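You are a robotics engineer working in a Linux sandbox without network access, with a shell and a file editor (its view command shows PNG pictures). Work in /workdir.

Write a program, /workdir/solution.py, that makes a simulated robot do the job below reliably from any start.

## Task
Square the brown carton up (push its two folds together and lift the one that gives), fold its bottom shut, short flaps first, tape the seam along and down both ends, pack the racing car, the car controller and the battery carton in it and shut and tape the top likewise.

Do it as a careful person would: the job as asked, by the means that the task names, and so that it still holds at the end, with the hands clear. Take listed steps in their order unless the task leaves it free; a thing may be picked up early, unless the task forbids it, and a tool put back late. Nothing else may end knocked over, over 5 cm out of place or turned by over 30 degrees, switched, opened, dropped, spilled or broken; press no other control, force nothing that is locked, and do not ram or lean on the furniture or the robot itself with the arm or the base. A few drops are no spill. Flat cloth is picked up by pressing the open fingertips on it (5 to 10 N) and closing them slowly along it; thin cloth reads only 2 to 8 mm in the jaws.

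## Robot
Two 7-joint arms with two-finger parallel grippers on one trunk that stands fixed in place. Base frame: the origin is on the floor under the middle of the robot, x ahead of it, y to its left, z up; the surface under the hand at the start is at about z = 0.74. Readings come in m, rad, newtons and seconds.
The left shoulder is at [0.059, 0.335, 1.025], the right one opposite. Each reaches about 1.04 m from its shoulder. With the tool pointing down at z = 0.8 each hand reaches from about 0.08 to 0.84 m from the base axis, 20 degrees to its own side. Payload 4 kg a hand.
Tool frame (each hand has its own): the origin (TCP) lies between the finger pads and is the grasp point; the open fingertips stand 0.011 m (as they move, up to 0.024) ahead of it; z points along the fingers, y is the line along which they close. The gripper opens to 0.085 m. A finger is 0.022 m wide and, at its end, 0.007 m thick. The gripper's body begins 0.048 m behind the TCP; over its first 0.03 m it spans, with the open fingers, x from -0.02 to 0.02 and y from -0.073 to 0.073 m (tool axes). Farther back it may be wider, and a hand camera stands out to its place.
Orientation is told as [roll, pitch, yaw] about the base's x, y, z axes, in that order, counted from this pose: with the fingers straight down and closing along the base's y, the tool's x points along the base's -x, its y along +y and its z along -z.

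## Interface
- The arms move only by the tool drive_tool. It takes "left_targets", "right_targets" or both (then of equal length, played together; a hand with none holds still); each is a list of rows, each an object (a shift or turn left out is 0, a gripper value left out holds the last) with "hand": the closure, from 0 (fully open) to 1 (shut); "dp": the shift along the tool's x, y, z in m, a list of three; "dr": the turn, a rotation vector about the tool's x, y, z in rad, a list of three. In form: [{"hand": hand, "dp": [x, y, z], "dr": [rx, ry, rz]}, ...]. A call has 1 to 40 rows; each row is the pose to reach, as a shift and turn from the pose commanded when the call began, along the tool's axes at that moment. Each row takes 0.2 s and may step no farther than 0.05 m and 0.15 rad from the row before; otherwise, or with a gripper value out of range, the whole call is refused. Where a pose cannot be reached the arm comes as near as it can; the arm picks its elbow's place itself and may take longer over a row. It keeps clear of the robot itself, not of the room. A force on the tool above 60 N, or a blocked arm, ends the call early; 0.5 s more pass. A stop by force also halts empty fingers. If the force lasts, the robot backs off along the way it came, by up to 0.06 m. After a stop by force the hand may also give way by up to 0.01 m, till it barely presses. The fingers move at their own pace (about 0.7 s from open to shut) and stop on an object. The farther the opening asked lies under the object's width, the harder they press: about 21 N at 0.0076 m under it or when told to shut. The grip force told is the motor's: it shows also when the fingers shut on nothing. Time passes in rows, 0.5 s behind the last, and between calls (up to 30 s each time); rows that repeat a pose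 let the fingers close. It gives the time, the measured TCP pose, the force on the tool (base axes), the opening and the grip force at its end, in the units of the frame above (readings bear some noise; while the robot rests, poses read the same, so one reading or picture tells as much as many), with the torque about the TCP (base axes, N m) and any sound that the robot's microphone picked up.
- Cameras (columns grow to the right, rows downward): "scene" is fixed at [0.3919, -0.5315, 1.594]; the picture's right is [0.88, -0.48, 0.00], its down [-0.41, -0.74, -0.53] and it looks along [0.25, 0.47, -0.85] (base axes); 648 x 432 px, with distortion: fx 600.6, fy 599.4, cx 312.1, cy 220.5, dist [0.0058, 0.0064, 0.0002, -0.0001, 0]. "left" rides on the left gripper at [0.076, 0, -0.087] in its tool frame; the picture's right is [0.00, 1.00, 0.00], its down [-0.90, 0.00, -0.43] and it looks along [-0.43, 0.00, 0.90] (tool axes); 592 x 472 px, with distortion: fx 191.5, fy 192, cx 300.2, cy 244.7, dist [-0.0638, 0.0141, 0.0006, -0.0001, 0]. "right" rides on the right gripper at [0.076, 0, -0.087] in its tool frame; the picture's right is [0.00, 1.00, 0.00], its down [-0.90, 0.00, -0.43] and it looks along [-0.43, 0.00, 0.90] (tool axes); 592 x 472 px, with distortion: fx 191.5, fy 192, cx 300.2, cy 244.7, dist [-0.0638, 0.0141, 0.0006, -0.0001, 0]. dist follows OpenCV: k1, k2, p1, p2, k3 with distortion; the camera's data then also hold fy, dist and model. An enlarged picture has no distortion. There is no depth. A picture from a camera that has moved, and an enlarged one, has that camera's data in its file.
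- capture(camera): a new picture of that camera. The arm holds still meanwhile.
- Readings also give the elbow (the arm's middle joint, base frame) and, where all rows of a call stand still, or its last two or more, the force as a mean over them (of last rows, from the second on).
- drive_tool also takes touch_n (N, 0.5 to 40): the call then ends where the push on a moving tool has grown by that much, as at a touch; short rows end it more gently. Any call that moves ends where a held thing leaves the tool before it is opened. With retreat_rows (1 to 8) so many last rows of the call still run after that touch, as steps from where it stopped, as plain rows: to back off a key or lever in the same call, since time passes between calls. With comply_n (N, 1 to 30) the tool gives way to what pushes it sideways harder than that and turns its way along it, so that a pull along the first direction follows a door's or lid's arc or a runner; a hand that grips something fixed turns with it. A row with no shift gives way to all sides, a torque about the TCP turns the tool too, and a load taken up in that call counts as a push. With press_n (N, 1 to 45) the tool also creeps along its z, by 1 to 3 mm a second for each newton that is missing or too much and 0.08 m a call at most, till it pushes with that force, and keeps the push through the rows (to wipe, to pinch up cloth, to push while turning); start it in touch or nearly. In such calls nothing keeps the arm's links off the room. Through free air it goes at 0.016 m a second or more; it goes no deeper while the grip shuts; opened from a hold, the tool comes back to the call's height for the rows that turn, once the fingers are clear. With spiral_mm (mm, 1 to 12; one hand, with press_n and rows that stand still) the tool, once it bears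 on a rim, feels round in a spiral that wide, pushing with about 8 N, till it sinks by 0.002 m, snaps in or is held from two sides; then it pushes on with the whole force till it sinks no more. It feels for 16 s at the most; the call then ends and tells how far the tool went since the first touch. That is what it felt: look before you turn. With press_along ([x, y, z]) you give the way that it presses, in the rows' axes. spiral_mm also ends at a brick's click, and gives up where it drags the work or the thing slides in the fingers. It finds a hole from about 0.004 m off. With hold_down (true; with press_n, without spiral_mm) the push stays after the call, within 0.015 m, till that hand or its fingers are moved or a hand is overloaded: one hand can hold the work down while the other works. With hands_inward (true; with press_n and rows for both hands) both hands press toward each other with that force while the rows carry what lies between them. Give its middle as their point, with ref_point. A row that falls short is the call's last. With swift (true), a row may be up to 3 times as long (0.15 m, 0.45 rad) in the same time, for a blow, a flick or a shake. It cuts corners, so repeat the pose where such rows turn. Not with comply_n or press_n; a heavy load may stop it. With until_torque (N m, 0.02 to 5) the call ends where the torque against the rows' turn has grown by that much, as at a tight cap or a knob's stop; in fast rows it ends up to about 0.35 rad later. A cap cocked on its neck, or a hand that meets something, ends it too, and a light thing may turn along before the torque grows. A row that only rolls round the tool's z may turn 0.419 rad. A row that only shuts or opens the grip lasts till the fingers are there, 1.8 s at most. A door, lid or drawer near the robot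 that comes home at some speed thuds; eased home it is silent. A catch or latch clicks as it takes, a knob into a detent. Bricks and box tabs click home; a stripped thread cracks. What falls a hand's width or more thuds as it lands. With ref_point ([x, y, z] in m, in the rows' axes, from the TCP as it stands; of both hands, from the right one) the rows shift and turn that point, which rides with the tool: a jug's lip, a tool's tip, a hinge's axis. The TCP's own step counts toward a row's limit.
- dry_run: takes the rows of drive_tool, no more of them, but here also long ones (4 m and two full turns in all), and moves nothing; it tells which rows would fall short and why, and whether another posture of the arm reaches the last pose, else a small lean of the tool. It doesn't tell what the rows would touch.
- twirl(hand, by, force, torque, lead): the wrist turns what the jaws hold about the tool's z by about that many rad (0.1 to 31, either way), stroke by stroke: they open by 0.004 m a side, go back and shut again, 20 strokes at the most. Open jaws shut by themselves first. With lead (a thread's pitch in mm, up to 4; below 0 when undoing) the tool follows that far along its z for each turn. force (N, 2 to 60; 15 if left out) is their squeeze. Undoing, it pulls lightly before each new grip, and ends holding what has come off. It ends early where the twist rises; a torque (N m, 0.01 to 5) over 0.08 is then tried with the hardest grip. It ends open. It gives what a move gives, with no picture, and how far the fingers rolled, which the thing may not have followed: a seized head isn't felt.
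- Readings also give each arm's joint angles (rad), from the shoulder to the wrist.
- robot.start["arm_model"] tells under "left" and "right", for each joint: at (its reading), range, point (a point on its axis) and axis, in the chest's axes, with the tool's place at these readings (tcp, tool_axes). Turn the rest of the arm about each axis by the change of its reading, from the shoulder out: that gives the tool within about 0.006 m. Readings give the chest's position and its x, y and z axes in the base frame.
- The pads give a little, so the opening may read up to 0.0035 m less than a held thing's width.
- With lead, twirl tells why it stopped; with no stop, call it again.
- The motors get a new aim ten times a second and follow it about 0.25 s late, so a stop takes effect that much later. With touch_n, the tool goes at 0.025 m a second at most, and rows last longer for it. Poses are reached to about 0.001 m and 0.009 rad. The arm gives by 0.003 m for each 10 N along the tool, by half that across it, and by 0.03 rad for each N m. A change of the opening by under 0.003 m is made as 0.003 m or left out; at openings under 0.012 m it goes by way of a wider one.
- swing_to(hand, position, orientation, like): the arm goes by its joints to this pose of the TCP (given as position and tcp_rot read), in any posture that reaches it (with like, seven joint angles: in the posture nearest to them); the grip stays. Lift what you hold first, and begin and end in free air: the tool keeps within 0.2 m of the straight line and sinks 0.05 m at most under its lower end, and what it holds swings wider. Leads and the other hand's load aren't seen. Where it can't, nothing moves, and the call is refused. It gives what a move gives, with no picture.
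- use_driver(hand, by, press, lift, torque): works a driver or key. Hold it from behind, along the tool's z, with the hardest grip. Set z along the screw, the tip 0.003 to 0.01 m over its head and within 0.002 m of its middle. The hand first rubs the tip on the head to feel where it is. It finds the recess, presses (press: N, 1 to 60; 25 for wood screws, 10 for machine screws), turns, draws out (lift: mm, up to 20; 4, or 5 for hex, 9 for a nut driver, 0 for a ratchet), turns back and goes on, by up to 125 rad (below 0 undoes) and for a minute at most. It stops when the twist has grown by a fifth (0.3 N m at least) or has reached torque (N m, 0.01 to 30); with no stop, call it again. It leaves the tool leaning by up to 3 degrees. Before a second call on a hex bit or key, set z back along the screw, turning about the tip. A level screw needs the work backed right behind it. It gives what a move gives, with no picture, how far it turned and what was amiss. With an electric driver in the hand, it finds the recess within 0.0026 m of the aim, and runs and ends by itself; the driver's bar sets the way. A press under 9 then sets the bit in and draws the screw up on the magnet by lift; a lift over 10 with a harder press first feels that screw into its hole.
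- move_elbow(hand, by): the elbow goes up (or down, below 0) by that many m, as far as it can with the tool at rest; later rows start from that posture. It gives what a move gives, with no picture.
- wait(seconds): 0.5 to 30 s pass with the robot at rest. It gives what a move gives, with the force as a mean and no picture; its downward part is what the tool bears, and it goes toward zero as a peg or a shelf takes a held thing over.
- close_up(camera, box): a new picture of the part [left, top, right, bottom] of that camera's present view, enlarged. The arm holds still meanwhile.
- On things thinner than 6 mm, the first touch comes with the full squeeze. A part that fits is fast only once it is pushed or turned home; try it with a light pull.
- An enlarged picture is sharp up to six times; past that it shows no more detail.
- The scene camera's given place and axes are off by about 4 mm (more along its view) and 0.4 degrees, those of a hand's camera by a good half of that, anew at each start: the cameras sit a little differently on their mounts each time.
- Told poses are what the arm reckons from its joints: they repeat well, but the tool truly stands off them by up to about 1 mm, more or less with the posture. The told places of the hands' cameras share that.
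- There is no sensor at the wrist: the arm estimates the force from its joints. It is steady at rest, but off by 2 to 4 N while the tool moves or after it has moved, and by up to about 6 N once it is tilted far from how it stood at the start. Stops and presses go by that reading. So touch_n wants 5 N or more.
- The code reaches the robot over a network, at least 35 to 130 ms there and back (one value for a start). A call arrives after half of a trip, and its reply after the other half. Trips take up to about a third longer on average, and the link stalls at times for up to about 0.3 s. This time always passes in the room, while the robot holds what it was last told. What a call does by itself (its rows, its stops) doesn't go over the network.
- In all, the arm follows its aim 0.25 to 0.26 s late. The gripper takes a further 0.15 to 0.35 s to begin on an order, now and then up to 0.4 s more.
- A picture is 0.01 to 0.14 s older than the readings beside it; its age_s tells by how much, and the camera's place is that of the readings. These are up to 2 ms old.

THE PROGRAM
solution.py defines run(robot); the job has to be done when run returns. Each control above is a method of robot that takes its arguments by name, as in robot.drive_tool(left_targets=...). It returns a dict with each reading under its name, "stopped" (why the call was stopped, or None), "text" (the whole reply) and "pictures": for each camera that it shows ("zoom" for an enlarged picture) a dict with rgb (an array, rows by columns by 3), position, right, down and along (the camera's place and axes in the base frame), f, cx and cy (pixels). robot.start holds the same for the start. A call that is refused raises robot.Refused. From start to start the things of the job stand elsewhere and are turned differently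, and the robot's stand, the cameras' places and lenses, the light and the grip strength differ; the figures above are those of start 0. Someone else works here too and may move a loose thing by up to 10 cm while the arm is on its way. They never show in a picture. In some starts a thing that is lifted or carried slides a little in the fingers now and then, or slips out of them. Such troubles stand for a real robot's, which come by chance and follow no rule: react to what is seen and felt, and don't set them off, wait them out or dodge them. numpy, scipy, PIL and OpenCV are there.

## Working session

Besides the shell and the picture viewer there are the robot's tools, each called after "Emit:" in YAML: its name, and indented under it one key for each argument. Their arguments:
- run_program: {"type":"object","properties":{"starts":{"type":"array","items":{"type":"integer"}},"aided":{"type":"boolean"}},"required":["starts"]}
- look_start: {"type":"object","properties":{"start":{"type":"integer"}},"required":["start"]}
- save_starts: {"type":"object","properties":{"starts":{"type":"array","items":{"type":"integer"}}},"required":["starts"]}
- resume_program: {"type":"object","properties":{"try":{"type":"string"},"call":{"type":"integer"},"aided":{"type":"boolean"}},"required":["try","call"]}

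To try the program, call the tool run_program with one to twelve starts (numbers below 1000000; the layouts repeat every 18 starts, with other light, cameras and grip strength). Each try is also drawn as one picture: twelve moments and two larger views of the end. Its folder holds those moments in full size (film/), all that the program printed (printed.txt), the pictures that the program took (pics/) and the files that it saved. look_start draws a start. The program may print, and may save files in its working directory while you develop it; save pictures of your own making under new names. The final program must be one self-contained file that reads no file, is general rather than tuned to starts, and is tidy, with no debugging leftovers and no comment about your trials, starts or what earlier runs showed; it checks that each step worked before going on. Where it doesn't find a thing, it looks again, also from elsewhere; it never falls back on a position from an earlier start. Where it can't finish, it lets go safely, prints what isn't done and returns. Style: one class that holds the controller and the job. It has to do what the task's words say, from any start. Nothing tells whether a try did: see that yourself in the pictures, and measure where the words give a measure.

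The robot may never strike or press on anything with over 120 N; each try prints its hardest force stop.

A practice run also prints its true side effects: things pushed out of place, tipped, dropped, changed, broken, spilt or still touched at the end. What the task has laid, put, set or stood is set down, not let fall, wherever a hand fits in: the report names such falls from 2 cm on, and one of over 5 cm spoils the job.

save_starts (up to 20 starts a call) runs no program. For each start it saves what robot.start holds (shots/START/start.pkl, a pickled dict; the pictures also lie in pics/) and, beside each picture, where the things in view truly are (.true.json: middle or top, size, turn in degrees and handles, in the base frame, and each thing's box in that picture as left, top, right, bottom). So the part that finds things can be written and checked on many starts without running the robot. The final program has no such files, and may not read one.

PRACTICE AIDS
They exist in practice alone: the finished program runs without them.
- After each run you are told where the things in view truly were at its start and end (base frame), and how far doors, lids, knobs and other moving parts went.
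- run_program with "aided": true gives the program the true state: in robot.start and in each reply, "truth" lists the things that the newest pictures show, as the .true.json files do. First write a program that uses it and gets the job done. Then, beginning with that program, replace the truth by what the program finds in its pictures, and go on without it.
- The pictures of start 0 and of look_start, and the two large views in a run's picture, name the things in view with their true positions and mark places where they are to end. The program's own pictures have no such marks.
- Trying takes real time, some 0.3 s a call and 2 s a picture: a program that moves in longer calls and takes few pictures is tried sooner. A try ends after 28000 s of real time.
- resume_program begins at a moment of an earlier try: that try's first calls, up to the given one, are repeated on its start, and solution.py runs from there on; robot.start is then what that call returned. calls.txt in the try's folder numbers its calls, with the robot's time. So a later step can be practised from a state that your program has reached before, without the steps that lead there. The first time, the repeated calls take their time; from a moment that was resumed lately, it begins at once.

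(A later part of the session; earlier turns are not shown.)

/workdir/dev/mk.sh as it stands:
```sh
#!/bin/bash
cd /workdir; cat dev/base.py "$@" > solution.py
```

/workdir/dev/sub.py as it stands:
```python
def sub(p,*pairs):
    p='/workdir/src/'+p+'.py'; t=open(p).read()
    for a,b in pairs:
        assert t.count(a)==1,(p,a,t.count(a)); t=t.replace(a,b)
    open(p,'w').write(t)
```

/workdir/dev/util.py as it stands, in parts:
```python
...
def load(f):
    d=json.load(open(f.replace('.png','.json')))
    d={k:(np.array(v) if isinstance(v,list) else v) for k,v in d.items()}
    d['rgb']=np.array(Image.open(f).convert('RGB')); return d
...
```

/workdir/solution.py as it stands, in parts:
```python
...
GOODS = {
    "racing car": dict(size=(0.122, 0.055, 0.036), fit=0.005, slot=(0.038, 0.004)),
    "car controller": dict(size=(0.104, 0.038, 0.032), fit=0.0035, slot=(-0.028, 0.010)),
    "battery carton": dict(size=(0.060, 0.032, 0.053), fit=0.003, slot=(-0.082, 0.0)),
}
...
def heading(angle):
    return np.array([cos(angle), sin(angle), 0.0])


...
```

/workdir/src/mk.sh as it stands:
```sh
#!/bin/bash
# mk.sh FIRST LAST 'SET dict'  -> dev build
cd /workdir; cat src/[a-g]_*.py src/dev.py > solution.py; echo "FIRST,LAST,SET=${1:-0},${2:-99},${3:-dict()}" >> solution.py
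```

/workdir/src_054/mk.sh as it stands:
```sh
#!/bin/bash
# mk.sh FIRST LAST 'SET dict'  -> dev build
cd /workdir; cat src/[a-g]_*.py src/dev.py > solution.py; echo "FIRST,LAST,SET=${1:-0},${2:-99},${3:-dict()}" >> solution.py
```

```bash
cd /workdir; cat src/d_carton.py src/e_tape.py; cat src/dev.py
```

```text
    # ------------------------------------------------------------------ setting the carton up

    @staticmethod
    def frame(place, height):
        """The middle of a carton at a place (x, y, heading), and its s and l axes."""
        return np.array([place[0], place[1], height]), heading(place[2]), heading(place[2] + 90)

    @staticmethod
    def near(place, other, distance, angle, period=180.0):
        return math.dist(place[:2], other[:2]) < distance and abs(wrap(place[2] - other[2], period)) < angle

    def slide_flat(self, place):
        """Press two fingertips on the flat carton and slide it toward the place where it is opened."""
        turn = float(np.clip(wrap(FLAT_PLACE[2] - place[2]), -105, 105))
        start, end = np.array([*place[:2], TABLE + 2 * BOARD]), np.array([*FLAT_PLACE[:2], TABLE + 2 * BOARD])

        def touch(hand, share, height):
            side = 1 if hand == "left" else -1
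            point = start + min(1, 2 * share) * (end - start) + height * Z
            point = point + side * 0.112 * heading(90 + turn * (np.clip(1.5 * share - 0.5, 0, 1) - 0.5))
            return fingertip(point, tools[hand], -Z)

        tools = {"left": axes(-Z, Y), "right": axes(-Z, X)}
        for hand in HANDS:
            spot = touch(hand, 0, 0)[0] - tip_length(0) * Z
            tools[hand] = self.within_reach(hand, lambda tool: fingertip(spot + 0.05 * Z, tool, -Z),
                                            tools[hand][:, 0], 12 * (hand == "left"))[1]
        self.reach(*[touch(hand, 0, 0.05) for hand in HANDS], jaws={"left": 0, "right": 0})
        self.go(*[touch(hand, 0, -0.004) for hand in HANDS], step=0.012)
        self.go(*[[touch(hand, share, -0.004) for share in np.linspace(0, 1, 25)] for hand in HANDS], step=0.02)
        self.go(*[touch(hand, 1, 0.03) for hand in HANDS], step=0.012)
        self.go(*[touch(hand, 1, 0.15) for hand in HANDS])

    def square_up(self, place):
        """Push the two folds together, lift the one that gives, and bend the sleeve past square."""
        middle, s, l = self.frame(place, TABLE)
        crease = middle - (LONG - SHORT) / 2 * s + BOARD * Z

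        def backstop(angle, squeeze, rise=0.0):
            lean = np.interp(angle, [20, 70], [0, 30])
            height = 0.001 + 0.022 * sin(lean)
            along = (LONG + SHORT) / 2 - squeeze + BOARD * sin(angle) - (height - 0.001) * cos(angle) / sin(angle)
            tool = leaning(s, lean, s)
            return middle + along * s + (height + rise) * Z + tool @ [FINGER[0], 0, -tip_length(0.06)], tool

        def lifter(angle, squeeze, press=-0.005, rise=0.0):
            lean = np.interp(angle, [30, 60, 90, 150], [12, 15, 15, 8])
            tool = leaning(-s, lean, -l)
            fold = crease + SHORT * (sin(angle) * Z - cos(angle) * s)
            edge = fold - BOARD * (sin(angle) * s + cos(angle) * Z)
            drop = edge[2] - max(fold[2] + BOARD - JAWS * sin(lean) - press, TABLE + 0.003)
            point = edge - drop * Z + (drop * min(sin(lean) / cos(lean), cos(angle) / sin(angle)) + squeeze) * s
            return point + JAWS / 2 * (cos(lean) * s + sin(lean) * Z) - tip_length(JAWS) * tool[:, 2] + rise * Z, tool

        self.reach(backstop(2, -0.014, 0.08), lifter(2, -0.014, 0, 0.08), jaws={"left": 0.06, "right": JAWS})
        self.go(backstop(2, -0.014, 0.025), lifter(2, -0.014, 0, 0.025))
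        self.lower(backstop(2, -0.014), lifter(2, -0.014, 0), 0.01)
        self.go(backstop(2, 0.027), lifter(2, 0.027), step=0.008)
        self.squeeze(s, 20)
        angles = np.arange(4.5, 92, 2.5)
        squeezes = np.interp(angles, [7, 20, 40, 70, 90], [0.027, 0.008, 0.003, 0.001, 0])
        self.go(list(map(backstop, angles, squeezes)), list(map(lifter, angles, squeezes)))
        self.go(right=lifter(90, 0, 0.004))
        self.go(left=[shifted(self.goal["left"], 0.04 * s + 0.02 * Z), shifted(self.goal["left"], 0.12 * s + 0.2 * Z)],
                jaws={"left": JAWS})
        self.go(right=[lifter(angle, 0, 0.003) for angle in np.arange(92.5, 133, 2.5)])
        self.wait(9)    # the creases take their set
        self.go(right=shifted(self.goal["right"], 0.096 * Z - 0.024 * s), step=0.005)
        self.go(right=shifted(self.goal["right"], 0.06 * Z - 0.1 * s))

    def stand_up(self, place):
        """Squeeze the lying sleeve between its short walls and stand it on its top flaps."""
        middle, s, l = self.frame(place, TABLE + (SHORT + BOARD) / 2)
        there = np.array([WORK_PLACE[0], WORK_PLACE[1], ON_FLAPS]) - middle

        def hands(gap, shift, angle=0):
            poses = []
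            for side in (1, -1):
                tool = axes(-side * cos(18) * s - sin(18) * l, -l)
                point, _ = fingertip(0.028 * Z + side * (LONG / 2 + BOARD + gap) * s, tool, -side * s, 0.06)
                poses.append((middle + shift + spin(s, angle) @ point, spin(s, angle) @ tool))
            return poses

        self.reach(*hands(0.06, 0.16 * Z), jaws={"left": 0.06, "right": 0.06})
        self.lower(*hands(0.035, 0 * Z))
        self.go(*hands(-0.012, 0 * Z), step=0.007)
        self.squeeze(s, 9)
        self.go(*hands(-0.012, 0.09 * Z), step=0.02)
        ways = [hands(-0.012, 0.09 * Z + share * (there - 0.048 * Z), 90 * share) for share in np.linspace(0, 1, 19)]
        self.go(*map(list, zip(*ways)))
        self.go(*hands(-0.012, there + 0.001 * Z, 90), step=0.008)
        self.go(*hands(0.03, there, 90), step=0.007)
        self.go(*hands(0.09, there + 0.17 * Z, 90))

    def drag_by_flap(self, place, height):
        """Pinch the upright long flap on the left and take the open carton to the work place."""
        turn = wrap(WORK_PLACE[2] - place[2] + 20, 180) - 20
        start = np.array([place[0], place[1], WORK_PLACE[2] - turn])

        def pinch(share, rise=0.0):
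            middle, s, l = self.frame(start + share * (WORK_PLACE - start), height)
            return middle + (SHORT + BOARD) / 2 * l + (DEEP / 2 + FLAP - 0.012 + rise) * Z, axes(-Z, s)

        self.reach(pinch(0, 0.06), self.aside("right"), jaws={"left": 0.05})
        self.lower(pinch(0))
        self.grip("left", 0)
        self.note("pinch")
        self.go([pinch(share) for share in np.linspace(0, 1, 2 + int(abs(turn) / 4))], step=0.015)
        self.grip("left", 0.04)
        self.lift("left", 0.06)

    def turn_over(self, place):
        """Squeeze the carton between its long walls and turn its taped bottom down."""
        def hands(gap, height, angle, at):
            middle, s, l = self.frame(at, height)
            poses = []
            for side in (1, -1):
                camera = spin(l, -angle) @ -Z
                slant = 24 * cos(angle)
                tool = axes(-side * cos(slant) * l + sin(slant) * camera, camera)
                point = middle + side * (SHORT / 2 + BOARD / 2 + gap) * l
                rolled = FINGER[0] * (abs(sin(slant)) * side * l + (cos(slant) - 1) * np.sign(slant) * camera)
                poses.append((point + rolled - tip_length(0.06) * tool[:, 2], tool))
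            return poses

        place, high = np.array(place), TABLE + 0.205
        self.raise_elbow("left")    # or the wrist comes straight in line with the forearm
        self.reach(*hands(0.08, ON_FLAPS + 0.12, 0, place), jaws={"left": 0.06, "right": 0.06})
        self.lower(*hands(0.03, ON_FLAPS, 0, place))
        self.go(*hands(-0.012, ON_FLAPS, 0, place), step=0.007)
        self.squeeze(heading(place[2] + 90), 9)
        self.go(*hands(-0.012, high, 0, place), step=0.02)
        ways = [hands(-0.012, high, 180 * share, place + share * (WORK_PLACE - place)) for share in np.linspace(0, 1, 31)]
        self.go(*map(list, zip(*ways)))
        self.squeeze(heading(WORK_PLACE[2] + 90), 5)
        self.go(*hands(-0.012, ON_BOTTOM + 0.02, 180, WORK_PLACE), step=0.025)
        self.go(*hands(-0.012, ON_BOTTOM - 0.001, 180, WORK_PLACE), step=0.006)
        self.go(*hands(0.03, ON_BOTTOM, 180, WORK_PLACE), step=0.007)
        self.go(*hands(0.10, ON_BOTTOM + 0.2, 180, WORK_PLACE))

    # ------------------------------------------------------------------ folding

    @staticmethod
    def on_flap(hinge, inward, radius, angle, tool, clear=0.0, opening=0.0):
        """The pose of a fingertip on the outside of a flap that is folded in by an angle.

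        Open fingers straddle the flap, and the outer one pushes it.
        """
        push = cos(angle) * inward - sin(angle) * Z
        point = hinge + radius * (sin(angle) * inward + cos(angle) * Z) - (BOARD / 2 + clear) * push
        return fingertip(point, tool, push, opening, -np.sign(inward @ tool[:, 1]) if opening else 0)

    def presses(self, hand):
        self.note("presses")
        if self.force(hand)[2] < 6:
            raise RuntimeError(f"the {hand} hand does not bear on the flaps")

    def hold_flaps(self, place, height):
        """Press the long flaps down with the left hand, a finger on each."""
        middle, s, _ = self.frame(place, height + (DEEP + BOARD) / 2)
        pose = fingertip(middle - 0.06 * s - 0.013 * Z, leaning(-s, 20, -s), -Z, 0.05)
        if np.linalg.norm(self.goal["left"][0] - pose[0]) > 0.035:
            self.lift("left", max(pose[0][2] + 0.1 - self.goal["left"][0][2], 0))
            self.reach(shifted(pose, 0.1 * Z), jaws={"left": 0.07})
            self.go(shifted(pose, 0.02 * Z), step=0.01)
        self.lift("left", pose[0][2] - self.goal["left"][0][2], step=0.004)
        self.presses("left")

    def fold_flaps(self, place, height):
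        """Fold the short flaps, then the long ones. The left hand ends holding them down.

        The open left hand holds both short flaps level till the first long flap lies on them.
        A fingertip that bears on that flap's edge and slides on toward its crease presses
        the carton down instead of away.
        """
        middle, s, l = self.frame(place, height)
        short_level, long_level = middle + (DEEP / 2 - BOARD) * Z, middle + DEEP / 2 * Z

        def far(angle, clear=0.0):
            tool = leaning(l, np.interp(angle, [0, 60], [11, 6]), -l)
            return self.on_flap(short_level + LONG / 2 * s + 0.024 * l, -s, 0.071, angle, tool, clear, JAWS)

        def near(angle, clear=0.0):
            angle = np.interp(angle, [-4, 25, 55, 75], [-4, 25, 73, 93])
            radius = np.interp(angle, [30, 90], [0.069, 0.042])
            tool = leaning(-s, np.interp(angle, [0, 90], [20, 28]), heading(place[2] - 130))
            return self.on_flap(short_level - LONG / 2 * s + 0.005 * l, s, radius, angle, tool, clear)

        def right(angle, clear=0.0):
            radius = np.interp(angle, [-4, 12, 32, 55, 90], [0.094, 0.0885, 0.081, 0.044, 0.040])
            return self.on_flap(long_level - (SHORT / 2 - 0.004) * l + 0.05 * s, l, radius, angle, leaning(-l, 45, -l), clear)

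        def left(angle, clear=0.0):
            radius = np.interp(angle, [0, 60], [0.076, 0.0565])
            return self.on_flap(long_level + SHORT / 2 * l - 0.06 * s, -l, radius, angle, leaning(-s, 20, -s), clear, 0.05)

        angles = np.linspace(-4, 90, 21)
        self.reach(shifted(far(0, 0.025), 0.04 * Z), shifted(near(0, 0.025), 0.06 * Z), jaws={"left": JAWS, "right": 0})
        self.lower(far(0, 0.02), near(0, 0.02))
        self.go([far(angle) for angle in angles], [near(angle) for angle in angles])
        self.go(far(90, -0.003))
        self.go(right=[shifted(self.goal["right"], 0.04 * Z - 0.015 * s), shifted(self.goal["right"], 0.13 * Z - 0.03 * s)])
        self.go(right=[shifted(right(0, 0.05), 0.05 * Z - 0.08 * s), right(-4, 0.025)])
        self.go(right=[right(angle) for angle in angles] + [right(90, -0.005), right(90, -0.009)])
        self.note("r90")
        self.lift("left", 0.13)
        self.presses("right")
        self.reach(shifted(left(0, 0.028), 0.04 * Z), jaws={"left": 0.05})
        self.go(left(0, 0.025), step=0.025)
        self.go([left(angle) for angle in angles])
        self.hold_flaps(place, height)
        self.go(right=[shifted(self.goal["right"], 0.02 * Z), shifted(self.goal["right"], 0.1 * Z - 0.08 * l)])

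    # ------------------------------------------------------------------ taping

    def holding_gun(self, point, gun_axes, part):
        """The right hand's pose that puts a part of the gun at a point."""
        origin, turn = gun_in_hand(self.gun_slip)
        tool = gun_axes @ turn.T
        return point - tool @ (origin + turn @ part), tool

    def gun_roll(self, place):
        """Poses that slide the gun from a place to its stand and tip it up on the way.

        Its head rests on the table meanwhile, since the pads can't hold it out level.
        """
        heel = np.array([place[0], place[1], TABLE - GUN_HEEL[2]]) + spin(Z, place[2]) @ GUN_HEEL
        stand = np.array([GUN_STAND[0], GUN_STAND[1], TABLE])
        poses = []
        for share in np.linspace(0, 1, 21):
            turn = spin(Z, place[2] + share * wrap(GUN_STAND[2] - place[2]))
            tipped = spin(X, np.interp(share, [0, 0.3, 1], [0, 8, 60]))
            poses.append(self.holding_gun(heel + share * (stand - heel), turn @ tipped, GUN_HEEL))
        return poses

    def carry_gun(self):
        """Lift the gun, however it lies, over the carton to open table.

        One that stands on edge is taken by its roll, and is tipped there toward its side plate.
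        """
        def over(place, side, turn):
            point = [*place[:2], TABLE] + spin(Z, place[2]) @ GUN_HOLDS[side][0]
            return self.within_reach("right", lambda tool: (point, tool), heading(place[2] + turn))

        def choose(place):
            side = place[3]
            turn = 180 * (side != "plate")
            turn += 180 * (self.route("right", self.raised("right", over(place, side, turn), 0.25))[0] > 0.3)
            return over(place, side, turn), GUN_HOLDS[side][1], over(GUN_TIPPING if side == "edge" else GUN_REFUGE, side, turn)

        place, pose, end = self.take("right", "tape gun", choose)
        rise = 0.17 if max(place[1], pose[0][1]) < -0.42 else 0.35
        self.go(right=[self.raised("right", pose, share * rise) for share in (0.25, 0.5, 0.75, 1)], step=0.025)
        self.note("hanging")
        self.reach(right=shifted(end, rise * Z))
        self.go(right=shifted(end, 0.17 * Z))
        if place[3] == "edge":
            end = end[0] - 0.005 * Z, spin(heading(GUN_TIPPING[2]), 55) @ end[1]
        self.go(right=end, step=0.015)
        self.note("laid")
        self.leave_gun(GUN_REFUGE)

    def turn_gun_over(self):
        """Raise an upside-down gun by its handle's end till it hangs, turn it round and lay it down."""
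        def holding(place, pitch, lean, camera, rise=0.0):
            middle, s, l = self.frame(place, TABLE + rise)
            head = middle + (GUN_HEEL[0] + ROLLER_RADIUS) * s + HANDLE_END[1] * l
            point = head + spin(l, pitch) @ (0.027 * Z + (HANDLE_END[0] + 0.03 - GUN_HEEL[0] - ROLLER_RADIUS) * s)
            return point, leaning(-s, lean, camera * s)

        place, _, _ = self.take("right", "tape gun", lambda place: (holding(place, 0, 65, 1), HANDLE_WIDTH, None))
        self.go(right=[holding(place, pitch, 65 - pitch, 1) for pitch in range(5, 66, 5)])
        self.note("raised")
        self.go(right=holding(GUN_REFUGE, 65, 0, 1, 0.04), step=0.02)
        self.note("hanging")
        self.reach(right=holding(GUN_REFUGE, 65, 0, -1, 0.04))
        self.note("turned")
        self.go(right=holding(GUN_REFUGE, 65, 48, -1, 0.04))
        self.note("tilted")
        self.go(right=[holding(GUN_REFUGE, pitch, 48, -1) for pitch in range(65, -1, -5)], step=0.015)
        self.note("laid")
        self.leave_gun(GUN_REFUGE)

    def recover_gun(self):
        """Bring a gun that has been dropped to open table, the right way up."""
        for _ in range(5):
            place = self.find("tape gun")
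            if place[3] == "plate" and self.near(place, GUN_REFUGE, 0.1, 65, 360):
                return
            if place[3] == "hub" and self.near(place, GUN_REFUGE, 0.05, 15, 360):
                self.turn_gun_over()
            else:
                self.carry_gun()
        raise RuntimeError("the tape gun does not come to lie the right way up")

    def leave_gun(self, place):
        del self.loads["right"]
        self.places["tape gun"] = place
        self.grip("right", self.opening("right") + 0.033)
        back = shifted(self.goal["right"], -0.07 * self.goal["right"][1][:, 2])
        self.go(right=[back, shifted(back, 0.09 * Z)], step=0.025)

    def take_gun(self):
        self.gun_slip = np.zeros(3)
        place, _, _ = self.take("right", "tape gun", lambda place: (self.gun_roll(place)[0], HANDLE_WIDTH, None))
        self.gun_home = self.gun_home or place
        self.gun_seat = self.see_gun_in_hand(self.picture("right"))
        if self.gun_seat is None:
            del self.loads["right"]
            raise RuntimeError("the tape gun does not show in the hand")
        self.go(right=[shifted(pose, 0.0005 * Z) for pose in self.gun_roll(place)])
        self.lift("right", 0.05, step=0.02)

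    def gun_sits_well(self):
        """Learn how the gun sits between the pads now, and tell whether it can be used so."""
        seat = self.see_gun_in_hand(self.picture("right"))
        if seat is not None:
            self.gun_slip = seat - self.gun_seat
        return seat is not None and np.all(np.abs(self.gun_slip) < (0.014, 0.008, 12))

    def check_gun(self):
        if not self.gun_sits_well():
            raise RuntimeError("the tape gun has slid too far in the fingers")

    def return_gun(self):
        """Lay the gun back where it was first taken from."""
        self.reach(right=shifted(self.gun_roll(self.gun_home)[-1], 0.05 * Z))
        self.gun_sits_well()
        path = self.gun_roll(self.gun_home)[::-1]
        self.go(right=path[0], step=0.012)
        self.go(right=path)
        self.leave_gun(self.gun_home)

    def gun_at(self, seam, along, rise, angle, across=0.0):
        """The pose with the roller's axis at a point of a seam and the handle at an angle above level."""
        top, s, l = seam
        head, back = cos(angle) * s - sin(angle) * Z, sin(angle) * s + cos(angle) * Z
        gun_axes = np.column_stack([head, back, np.cross(head, back)])
        return self.holding_gun(top + along * s + rise * Z + across * l, gun_axes, GUN_ROLLER)

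    def tape_far_wall(self, seam):
        """Tack the tape low on the far wall and roll it up and over the edge."""
        gun, wall = partial(self.gun_at, seam), END + ROLLER_RADIUS
        self.reach(right=gun(wall - 0.02, 0.03, 60, -0.15))
        self.check_gun()
        self.go(right=[gun(wall + 0.012, 0.02, 70), gun(wall + 0.012, -0.048, 80), gun(wall + 0.008, -0.048, 90)])
        self.check_gun()
        self.go(right=gun(wall - 0.011, -0.048, 90), step=0.006)
        self.note("pressed")
        self.go(right=gun(wall - 0.013, -0.002, 90), step=0.005)
        self.note("wall")
        self.go(right=[gun(END + (ROLLER_RADIUS - press) * cos(angle), (ROLLER_RADIUS - press) * sin(angle), 90)
                       for angle, press in ((0, 0.011), (20, 0.007), (40, 0.003), (60, 0.002), (90, 0.003))])
        self.note("corner")

    def tape_top(self, seam):
        """Roll the tape along the seam. The left hand changes to behind the gun on the way."""
        gun, (top, s, l) = partial(self.gun_at, seam), seam
        self.go(right=gun(0.04, ROLLER_RADIUS - 0.003, 82), step=0.008)
        self.note("top")
        self.leave_flaps(l)
        self.go(right=[gun(0.04 - 0.125 * k, ROLLER_RADIUS - 0.003 - 0.004 * k, 82 - 40 * k) for k in np.linspace(0, 1, 16)])
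        self.note("top2")
        behind = fingertip(top + 0.06 * s + 0.02 * l, axes(-Z, -s), -Z, 0.05)
        self.go(left=[shifted(behind, 0.05 * Z + 0.15 * l), shifted(behind, 0.03 * Z)], jaws={"left": 0.05})
        self.go(left=shifted(behind, -0.010 * Z), step=0.01)
        self.go(right=[gun(-0.085 - (END - 0.085) * k, ROLLER_RADIUS - 0.006, 42 - 8 * k) for k in np.linspace(0, 1, 7)])
        self.note("edge")
        self.gun_sits_well()

    def leave_flaps(self, l):
        self.go([shifted(self.goal["left"], 0.04 * Z), shifted(self.goal["left"], 0.07 * Z + 0.19 * l)], jaws={"left": 0.06})

    def tape_near_wall(self, seam):
        """Roll the tape down the near wall and tip the blade onto it there.

        The roller goes round the edge at a distance, or it would wedge itself on top. A low handle
        keeps the blade off the wall, but it has to pass the shoulder.
        """
        gun, wall = partial(self.gun_at, seam), -END - ROLLER_RADIUS
        low = 32 if seam[0][2] > ON_FLAPS else 27
        self.go(right=[gun(wall + 0.004, 0.011, 32), gun(wall - 0.005, 0.006, low), gun(wall - 0.005, -0.006, low)], step=0.005)
        self.note("round")
        self.go(right=gun(wall + 0.006, -0.006, low), step=0.004)
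        self.note("in")
        self.go(right=gun(wall + 0.008, -0.041, low), step=0.005)
        self.note("down")
        self.sounds = []
        self.go(right=gun(wall + 0.003, -0.041, 46))
        for angle in (50, 53, 56, 59):
            self.go(right=gun(wall + 0.003, -0.041, angle))
            self.note("cut%d" % angle)
            if "snap" in "".join(self.sounds):
                break
        self.tape_laid = True
        self.go(right=gun(wall - 0.025, -0.04, angle), step=0.01)
        self.leave_flaps(seam[2])
        self.go(right=[gun(wall - 0.02, 0.03, 60), gun(-0.05, 0.04, 50, -0.16)])
        self.note("off")


import pickle,traceback,time
np.set_printoptions(precision=1, suppress=True, linewidth=170)
def _err(p,t,per=180): return 'None' if p is None else '?' if t is None else str(np.array([(p[0]-t[0])*1e3,(p[1]-t[1])*1e3,wrap(p[2]-t[2],per)]))
def _fmt(p): return 'None' if p is None else '%.3f %.3f %.0f'%tuple(p[:3])
class Dev(Packer):
    log=[]; moves=[]; heard_log=[]; T={}; all={}; out=open('dev.txt','w'); misfit=score=scale=0; support=slit=taped=''
    def say(s,*a): print('t%.0f'%s.state['t'],*a,file=s.out,flush=True)
    def picture(s,cam):
        r=s.robot.capture(camera=cam); t=r.get('truth') or []; s.T={x['name']:x for x in (t['things'] if isinstance(t,dict) else t)}
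        s.all=dict(s.all,**s.T); pic=r['pictures'][cam]
        s.log.append(dict(cam=cam,pic=dict(pic,rgb=cv2.imencode('.png',pic['rgb'])[1]),truth=s.T,t=s.state['t'],tag='',pose={h:s.pose(h) for h in HANDS},w={h:s.opening(h) for h in HANDS},mount=s.mounts.get(cam),tint=s.table_tints.get(cam),places=dict(s.places),slip=s.gun_slip))
        return s.developed(cam,pic) if cam in HANDS else pic
    def note(s,tag):
        s.say('  ',tag,'L',s.force('left'),'R',s.force('right'),'w %.1f %.1f'%(s.opening('left')*1e3,s.opening('right')*1e3),' '.join(x[7:] for x in s.heard_log)); s.heard_log.clear()
    def drive(s,rows,jaws,options):
        stop=Packer.drive(s,rows,jaws,options); s.heard_log+=[l for l in s.state['text'].split('\n') if l.startswith('heard')]
        where=[(f.name,f.lineno) for f in traceback.extract_stack() if f.name in vars(Packer) and f.name not in ('drive','move','go','reach','travel','lift','grip','lower')][-1:]
        s.moves.append(dict(t=s.state['t'],rows=rows,q={h:s.joints(h) for h in HANDS},F={h:s.force(h) for h in HANDS},pose={h:s.pose(h) for h in HANDS},w={h:s.opening(h) for h in HANDS},stop=stop,text=s.state['text'],where=where))
        if stop: s.say('  STOP',where,stop[:150 if 'held' not in stop else 45])
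        return stop
    def xy(s,n): t=s.T.get(n); return t and (t['centre'][0],t['centre'][1],t['yaw'])
    def tag(s,x): s.log[-1]['tag']=x; return '#%d'%(len(s.log)-1)
    def see_good(s,picture,name):
        p=Packer.see_good(s,picture,name); s.say('see',s.tag(name),name,_fmt(p),'err',_err(p,s.xy(name)),'mis %.1f'%(s.misfit*1e3),'' if p is None or p[3]==GOODS[name]['size'] else p[3]); return p
    def see_gun(s,picture):
        p=Packer.see_gun(s,picture); s.say('see',s.tag('gun'),'gun',_fmt(p),'err',_err(p,s.xy('red tape gun')),'mis %.1f'%(s.misfit*1e3)); return p
    def lies_at(s,picture,name,place):
        r=Packer.lies_at(s,picture,name,place); s.say('hover',s.tag('hover '+name),name,r,'err',_err(place,s.xy(name if name in GOODS else 'red tape gun'))); return r
    def see_gun_in_hand(s,picture):
        r=Packer.see_gun_in_hand(s,picture); g=s.T.get('red tape gun'); p,R=s.pose('right'); tr=''
        if g and r is not None:
            c=R.T@(np.array(g['centre'])-p); o,G=gun_in_hand(r-(r if s.gun_seat is None else s.gun_seat)); u=unit(R.T@(np.array(g['centre'])-g['handles'][0]))
            tr='err %s true beta %.1f'%((o-c)*1e3,math.degrees(math.atan2(u[2],u[0]))-16)
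        s.say('inhand',s.tag('inhand'),None if r is None else r*[1e3,1e3,1],'mis %.1f'%s.misfit,tr); return r
    def see_tape(s,picture,seam,end):
        r=Packer.see_tape(s,picture,seam,end); s.log[-1]['seam']=seam,end; s.say('tape',s.tag('tape'),end,r,np.round(s.taped*100)); return r
    def see_packed(s,picture,place):
        r=Packer.see_packed(s,picture,place); s.tag('packed'); return r
    def true_carton(s,shape):
        t=s.T.get('brown carton back wall'); A=np.array; s.th=s.cz=0
        if t is None: return None
        if shape=='flat':
            ax=t['axis']; d=unit([ax[1],-ax[0],0]); c=A(t['pivot'])+0.205*d; return (c[0],c[1],bearing(d))
        a=unit(t['axis']); P=A(t['pivot']); v=A(t['centre'])-P
        d=Rotation.from_rotvec(a*0.00175/0.12).as_matrix()@unit(v-a*(v@a)); th=180-t['now']
        u=-cos(th)*d+sin(th)*np.cross(d,a); C=P+0.12*d-0.085*u; s.th=th; s.cz=C[2]
        return (C[0],C[1],bearing(d))
    def see_carton(s,picture,shape,guess,spread):
        s.slit=''; p,sure=Packer.see_carton(s,picture,shape,guess,spread); s.log[-1]['guess']=guess,spread
        s.say('see',s.tag(shape),shape,_fmt(p),sure,'err',_err(p,s.true_carton(shape),360 if shape=='flat' else 180),'sc %.2f'%s.score,s.support,'%.1f'%s.scale,np.round(s.slit,2).tolist() if shape=='flat' else 'wall %.0f z %.3f'%(s.th,s.cz),
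              ' '.join('%s%s=%.0f'%(n.split()[2][0],n.split()[3][0],t['now']) for n,t in sorted(s.T.items()) if 'flap' in n and abs(t['now'])>1.5 and abs(t['now']-90)>1.5))
        return p,sure
    def attempt(s,step,tries,hands=HANDS):
        def wrapped():
            s.say('STEP',getattr(step,'func',step).__name__)
            try: step()
            except (RuntimeError,s.robot.Refused) as e:
                s.say('TROUBLE',e,[(f.name,f.lineno) for f in traceback.extract_tb(e.__traceback__)][1:-1]); print('t%.0f'%s.state['t'],end=' '); s.picture('scene'); s.tag('trouble'); raise
        return Packer.attempt(s,wrapped,min(tries,s.tries),hands)
    tries=10
    def steps(s): return Packer.steps(s)[FIRST:LAST]
def run(robot):
    s=Dev(robot)
    try:
        for k,v in SET.items(): setattr(s,k,v)
        s.do_job(); print('t%.0f'%s.state['t'])
    finally:
        pickle.dump(s.log,open('log.pkl','wb')); pickle.dump(s.moves,open('moves.pkl','wb'))
```

```bash
cd /workdir; ls runs | tail -20; d=$(ls -d runs/081*55* | head -1); echo $d; head -60 $d/dev.txt
```

```text
079_start41
079_start42
079_start43
079_start44
079_start45
079_start46
079_start47
080_start44
081_start44
081_start48
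081_start49
081_start50
081_start51
081_start52
081_start53
081_start54
081_start55
081_start56
081_start57
081_start58
runs/081_start55
t0 STEP clear_goods
t17    mount left [1.  0.9 0.4 2.1 2.1 0.9] 116 of 131 L [ 0.6  0.4 -2. ] R [-0.6 -0.8 -0.7] w 0.0 0.0 
t17    mount right [ 0.5 -0.4 -0.2  1.3  0.4  0.2] 86 of 111 L [ 0.6  0.4 -2. ] R [-0.6 -0.8 -0.7] w 0.0 0.0 
t17 see #3 racing car 0.396 0.011 32 err [-0.4 -0.9  0.1] mis 1.4 
t17 see #3 car controller 0.535 0.036 88 err [ 0.7 -0.6 -0.3] mis 0.4 
t17 see #3 battery carton 0.607 0.019 26 err [ 0.8 -0.7 -0.2] mis 0.9 
t17 see #3 gun 0.594 -0.585 5 err ? mis 4.0
t20 see #4 racing car 0.394 0.009 32 err [-1.6 -3.3 -0.2] mis 1.5 
t23    hover [2.] L [-1.   1.1 -0.1] R [-0.7 -0.8 -1. ] w 84.5 0.0 
t23 hover #5 racing car True err [-1.6 -3.3 -0.2]
t28    took L [ 0.3  0.1 -0.7] R [-0.8 -0.8 -1. ] w 54.4 0.0 
t36    set L [-0.5 -1.5 -1.2] R [-0.7 -1.2 -0.6] w 54.4 0.0 
t42 see #6 car controller 0.534 0.034 88 err [ 0.1 -3.  -0.3] mis 0.3 
t46    hover [-0.7] L [-0.2 -0.1 -0.6] R [-1.1 -1.5 -1.1] w 68.5 0.0 
t46 hover #7 car controller True err [ 0.1 -3.  -0.3]
t48   STOP [('take', 859)] stopped in row 3 (left hand): the force on the tool changed by as much as was asked; the commanded pose now lies on the row's line, as far along as th
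t48 TROUBLE a move ended early: stopped in row 3 (left hand): the force on the tool changed by as much as was asked; the commanded pose now lies on the row's line, as far along as the tool got [('clear_goods', 1371), ('park', 1325), ('take', 859), ('lower', 351)]
t57 STEP clear_goods
t59 see #9 car controller 0.534 0.034 88 err [ 0.4 -2.7 -0. ] mis 0.4 
t64    hover [-0.5] L [-1.7  0.6 -1.1] R [-0.7 -0.4 -0.2] w 54.1 20.0 
t64 hover #10 car controller True err [ 0.4 -2.7 -0. ]
t66   STOP [('take', 859)] stopped in row 3 (left hand): the force on the tool changed by as much as was asked; the commanded pose now lies on the row's line, as far along as th
t66 TROUBLE a move ended early: stopped in row 3 (left hand): the force on the tool changed by as much as was asked; the commanded pose now lies on the row's line, as far along as the tool got [('clear_goods', 1371), ('park', 1325), ('take', 859), ('lower', 351)]
t75 STEP clear_goods
t77 see #12 car controller 0.534 0.035 88 err [-0.1 -2.4 -0.3] mis 0.3 
t81    hover [276.8 274.2  -0.5] L [-0.4  0.2 -0.6] R [-2.  -0.9 -0.4] w 54.1 40.0 
t81 hover #13 car controller True err [-0.1 -2.4 -0.3]
t86    took L [-2.   0.6 -0.8] R [-1.9 -0.8 -0.3] w 38.1 40.0 
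t96    set L [-0.4 -0.5 -1. ] R [-1.  -0.9  0.3] w 38.1 40.0 
t102 see #14 battery carton 0.613 0.018 26 err [ 0.5 -2.  -0.4] mis 1.1 
t105    hover [  0.7 232.2 302.7   0.7 234.3 198.1 246.3 302.7] L [-1.9  0.7  0.5] R [-1.1 -1.5 -0.2] w 62.4 40.0 
t105 hover #15 battery carton True err [ 0.5 -2.  -0.4]
t110    took L [-0.4 -0.6 -0.5] R [-0.8 -1.5 -0.3] w 32.0 40.0 
t118   STOP [('set_down', 1290)] stopped in row 6 (left hand): the force on the tool changed by as much as was asked; the commanded pose now lies on the row's line, as far along as th
t118    set L [-1.9 -0.3 -4.1] R [-0.2 -1.2 -0.3] w 32.0 40.0 
t122 STEP open_carton
t127 see #16 flat 0.563 -0.296 98 True err [-2.4 -2.1 -0.6] sc 1.21 [ 5.  9. 12. 12.] -1.4 [0.019999999552965164, 0.3700000047683716] 
t132 see #17 flat 0.563 -0.296 98 True err [-2.5 -1.7 -0.7] sc 1.26 [ 5. 12. 12. 12.] -1.7 [0.019999999552965164, 0.3199999928474426] 
t149 see #18 flat 0.473 -0.195 91 True err [-1.3  4.7 -0. ] sc 1.16 [ 8.  8. 12. 12.] 0.9 [0.05000000074505806, 0.7599999904632568] 
t157    squeeze L [-4.  35.5  9. ] R [ -0.7 -37.2  -2. ] w 60.8 85.6 
t189 see #19 lying 0.470 -0.108 91 True err [-1.   0.5 -0. ] sc 1.48 [12. 12. 12. 12.] 0.3 wall 91 z 0.828 
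t189 STEP stand_carton
t190 see #20 lying 0.470 -0.109 91 True err [-0.6 -0.1 -0.1] sc 1.48 [12. 12. 12. 12.] 0.3 wall 91 z 0.828 
t203    squeeze L [ 0.3 22.3 -1.1] R [  3.4 -22.1   3.1] w 61.6 62.4 
t212   STOP [('stand_up', 958)] stopped in row 5 (left hand): the held thing 
t223 see #21 standing 0.502 -0.138 92 True err [-0.6  2.5  0.3] sc 1.48 [ 7. 12. 12. 12.] 1.1 wall 90 z 0.876 
t223 STEP fold
t224 see #22 standing 0.502 -0.139 92 True err [-0.7  1.   0.3] sc 1.48 [ 4. 12. 12. 12.] 0.4 wall 90 z 0.876 
t233    pinch L [ 0.4 -1.3 -1.1] R [-1.4 -2.1  0.1] w 3.5 0.0 
t245 see #23 standing 0.497 -0.141 19 True err [-1.1 -1.  -0.1] sc 1.48 [12. 12. 12. 12.] 0.5 wall 89 z 0.876 
t272    r90 L [ 1.1 -3.2  3.5] R [-1.8  2.5 12.2] w 85.1 0.0 
t273    presses L [-0.1 -1.1 -0.8] R [-0.7  0.9 12.8] w 84.8 0.0 
t283    presses L [-4.8  2.5 16. ] R [-1.  -1.3 13. ] w 51.2 0.0 
t292 see #24 bottom up 0.497 -0.143 19 True err [-0.9 -0.1  0.2] sc 1.23 [ 6. 12. 12. 12.] -1.0 wall 91 z 0.876 bt=2
t292 STEP tape
t292    presses L [-3.4  1.4 16.9] R [ 0.5 -1.  -0.8] w 51.5 0.0 
t294 see #25 bottom up 0.497 -0.144 19 True err [-0.7 -0.2  0.2] sc 1.16 [ 4. 12. 12. 12.] -0.9 wall 91 z 0.876 bt=2
t298 see #26 gun 0.593 -0.586 5 err [-1.3 -0.   0.2] mis 0.9
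t300    hover [93.5  0.5] L [-3.2  1.3 17. ] R [-1.2 -2.   0.6] w 51.5 52.5 
t300 hover #27 tape gun True err [-1.3 -0.   0.2]
```

```bash
cd /workdir; ls shots | head -40 | tr '\n' ' '; python3 - <<'E'
import json,glob,math
import numpy as np
for s in range(18):
    f=glob.glob(f'shots/{s}/pics/*scene*.true.json')
    if not f: print(s,'none'); continue
    t=json.load(open(f[0])); t=t['things'] if isinstance(t,dict) else t
    T={x['name']:x for x in t}
    G={n:(T[n]['centre'][0],T[n]['centre'][1],T[n]['yaw']) for n in ('racing car','car controller','battery carton') if n in T}
    out=[]
    names=list(G)
    for i,a in enumerate(names):
        for b in names[i+1:]:
            out.append('%s-%s %.3f'%(a[:3],b[:3],math.dist(G[a][:2],G[b][:2])))
    print(s,{k[:3]:tuple(round(x,3) for x in v) for k,v in G.items()},out)
E
```

```text
0 1 10 11 12 13 14 15 16 17 18 19 2 20 21 22 23 24 25 26 27 28 29 3 30 31 32 33 34 35 4 5 6 7 8 9 0 {'rac': (0.758, 0.018, 94.0), 'car': (0.68, 0.145, -96.0), 'bat': (0.83, 0.157, -42.0)} ['rac-car 0.149', 'rac-bat 0.157', 'car-bat 0.150']
1 {'rac': (0.396, 0.012, 32.0), 'car': (0.534, 0.037, -92.0), 'bat': (0.606, 0.02, 26.0)} ['rac-car 0.140', 'rac-bat 0.210', 'car-bat 0.074']
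2 {'rac': (0.537, 0.05, -73.0), 'car': (0.688, 0.058, -138.0), 'bat': (0.421, -0.045, -109.0)} ['rac-car 0.151', 'rac-bat 0.150', 'car-bat 0.286']
3 {'rac': (0.471, 0.037, 15.0), 'car': (0.657, 0.078, 9.0), 'bat': (0.759, 0.078, -78.0)} ['rac-car 0.190', 'rac-bat 0.291', 'car-bat 0.102']
4 {'rac': (0.516, 0.039, -170.0), 'car': (0.652, 0.093, 15.0), 'bat': (0.813, 0.122, 119.0)} ['rac-car 0.146', 'rac-bat 0.308', 'car-bat 0.164']
5 {'rac': (0.44, -0.079, -80.0), 'car': (0.681, 0.005, -133.0), 'bat': (0.808, -0.051, -20.0)} ['rac-car 0.255', 'rac-bat 0.369', 'car-bat 0.139']
6 {'rac': (0.453, 0.103, 137.0), 'car': (0.568, 0.074, -101.0), 'bat': (0.674, 0.051, -16.0)} ['rac-car 0.119', 'rac-bat 0.227', 'car-bat 0.108']
7 {'rac': (0.557, 0.139, 8.0), 'car': (0.733, 0.003, 105.0), 'bat': (0.844, 0.135, 151.0)} ['rac-car 0.222', 'rac-bat 0.287', 'car-bat 0.172']
8 {'rac': (0.407, 0.065, 96.0), 'car': (0.515, 0.179, -117.0), 'bat': (0.787, 0.203, -27.0)} ['rac-car 0.157', 'rac-bat 0.404', 'car-bat 0.273']
9 {'rac': (0.49, -0.033, -116.0), 'car': (0.821, 0.06, 111.0), 'bat': (0.692, 0.096, 150.0)} ['rac-car 0.344', 'rac-bat 0.240', 'car-bat 0.134']
10 {'rac': (0.462, -0.02, 88.0), 'car': (0.622, 0.029, 127.0), 'bat': (0.763, 0.071, 60.0)} ['rac-car 0.167', 'rac-bat 0.314', 'car-bat 0.147']
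11 {'rac': (0.54, 0.094, -82.0), 'car': (0.428, -0.005, -64.0), 'bat': (0.672, 0.124, -89.0)} ['rac-car 0.149', 'rac-bat 0.135', 'car-bat 0.276']
12 {'rac': (0.404, 0.167, -7.0), 'car': (0.655, 0.143, 49.0), 'bat': (0.773, 0.119, 118.0)} ['rac-car 0.252', 'rac-bat 0.372', 'car-bat 0.120']
13 {'rac': (0.596, 0.073, 126.0), 'car': (0.718, 0.102, 115.0), 'bat': (0.861, 0.111, 143.0)} ['rac-car 0.125', 'rac-bat 0.268', 'car-bat 0.143']
14 {'rac': (0.476, -0.004, 29.0), 'car': (0.72, 0.024, -158.0), 'bat': (0.691, -0.064, 147.0)} ['rac-car 0.246', 'rac-bat 0.223', 'car-bat 0.093']
15 {'rac': (0.47, 0.202, -168.0), 'car': (0.624, 0.055, 161.0), 'bat': (0.689, 0.177, -81.0)} ['rac-car 0.213', 'rac-bat 0.220', 'car-bat 0.138']
16 {'rac': (0.571, 0.197, -90.0), 'car': (0.494, 0.22, 88.0), 'bat': (0.748, 0.185, -16.0)} ['rac-car 0.080', 'rac-bat 0.177', 'car-bat 0.256']
17 {'rac': (0.527, 0.148, -47.0), 'car': (0.701, 0.164, -97.0), 'bat': (0.854, 0.141, 129.0)} ['rac-car 0.175', 'rac-bat 0.327', 'car-bat 0.155']
```

```bash
cd /workdir; cp -r src tmp/src_081; python3 - <<'E'
import sys
sys.path.insert(0,'dev')
from sub import sub
sub('f_goods',
('''        The hand leans along a far thing, or else sideways. After a miss the fingers try another
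        spot on it, since a neighbour may be in their way.
        """
        offset = (0, 0.2, -0.2)[self.misses % 3] * GOODS[name]["size"][0]
        sides = (1, 0) if self.misses % 2 else (0, 1)

        def choose(place):
''','''        The hand leans along a far thing, or else sideways. The fingers keep away from a near
        neighbour, and after a miss they try another spot.
        """
        others = [self.places[other][:2] for other in GOODS if other != name and self.places[other]]
        misses = self.misses
        sides = (1, 0) if misses % 2 else (0, 1)

        def choose(place):
            def crowding(offset):
                point = place[:2] - offset * heading(place[2])[:2]
                return max([0] + [0.08 - math.dist(point, other) for other in others])

            offset = sorted(np.array([0, 0.2, -0.2]) * GOODS[name]["size"][0], key=crowding)[misses % 3]
'''),
('''        others = [self.places[other][:2] for other in GOODS if other != name and self.places[other]]
        crowded =''','''        crowded ='''))
E
sed -n 36,75p src/f_goods.py; src/mk.sh; python3 -c "import ast;ast.parse(open('solution.py').read())"
```

```text
        self.go(shifted(start, 0.02 * Z), step=0.02)
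        self.set_down(start)

    def park(self, name, spot):
        """Put one of the goods out of the carton's way, where it can be taken from straight above.

        The hand leans along a far thing, or else sideways. The fingers keep away from a near
        neighbour, and after a miss they try another spot.
        """
        others = [self.places[other][:2] for other in GOODS if other != name and self.places[other]]
        misses = self.misses
        sides = (1, 0) if misses % 2 else (0, 1)

        def choose(place):
            def crowding(offset):
                point = place[:2] - offset * heading(place[2])[:2]
                return max([0] + [0.08 - math.dist(point, other) for other in others])

            offset = sorted(np.array([0, 0.2, -0.2]) * GOODS[name]["size"][0], key=crowding)[misses % 3]
            for tilted, lean, crosswise, flip in product((0, 1), (0, 10, -10, 18, -18, -26, -34), sides, (0, 180)):
                level, width = self.grasp(place, crosswise, flip, lean, 0 if crosswise else offset * cos(flip))
                pose = shifted(self.raised("left", level, 0.075), -0.07 * Z) if tilted else level
                if width > 0.07 or np.linalg.norm(self.wrist("left", shifted(pose, 0.07 * Z))) > REACH + 0.02:
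                    continue
                cost, _, joints = self.route("left", self.raised("left", pose, 0.2))
                for end in (self.carried(level, place, (*spot, to)) for to in (0, 180) if cost < 0.3):
                    if self.route("left", end, pose, joints)[0] < 0.3:
                        return pose, width, end
            raise RuntimeError(f"the {name} is out of reach")

        place, pose, end = self.take("left", name, choose)
        corner = np.array([spot[0], min(place[1], spot[1])])
        way = np.vstack([np.linspace(place[:2], corner, 20), np.linspace(corner, spot, 20)])
        crowded = any(np.linalg.norm(way[:-2] - other, axis=1).min() < 0.125 for other in others if other[1] < spot[1])
        rise = (0.068 if crowded else 0.03) * Z
        self.lift("left", rise[2], step=0.02)
        self.reach(shifted(end, rise + (corner[1] - spot[1]) * Y))
        self.go(shifted(end, rise))
        self.set_down(end)
        self.lift("left", 0.2)
```

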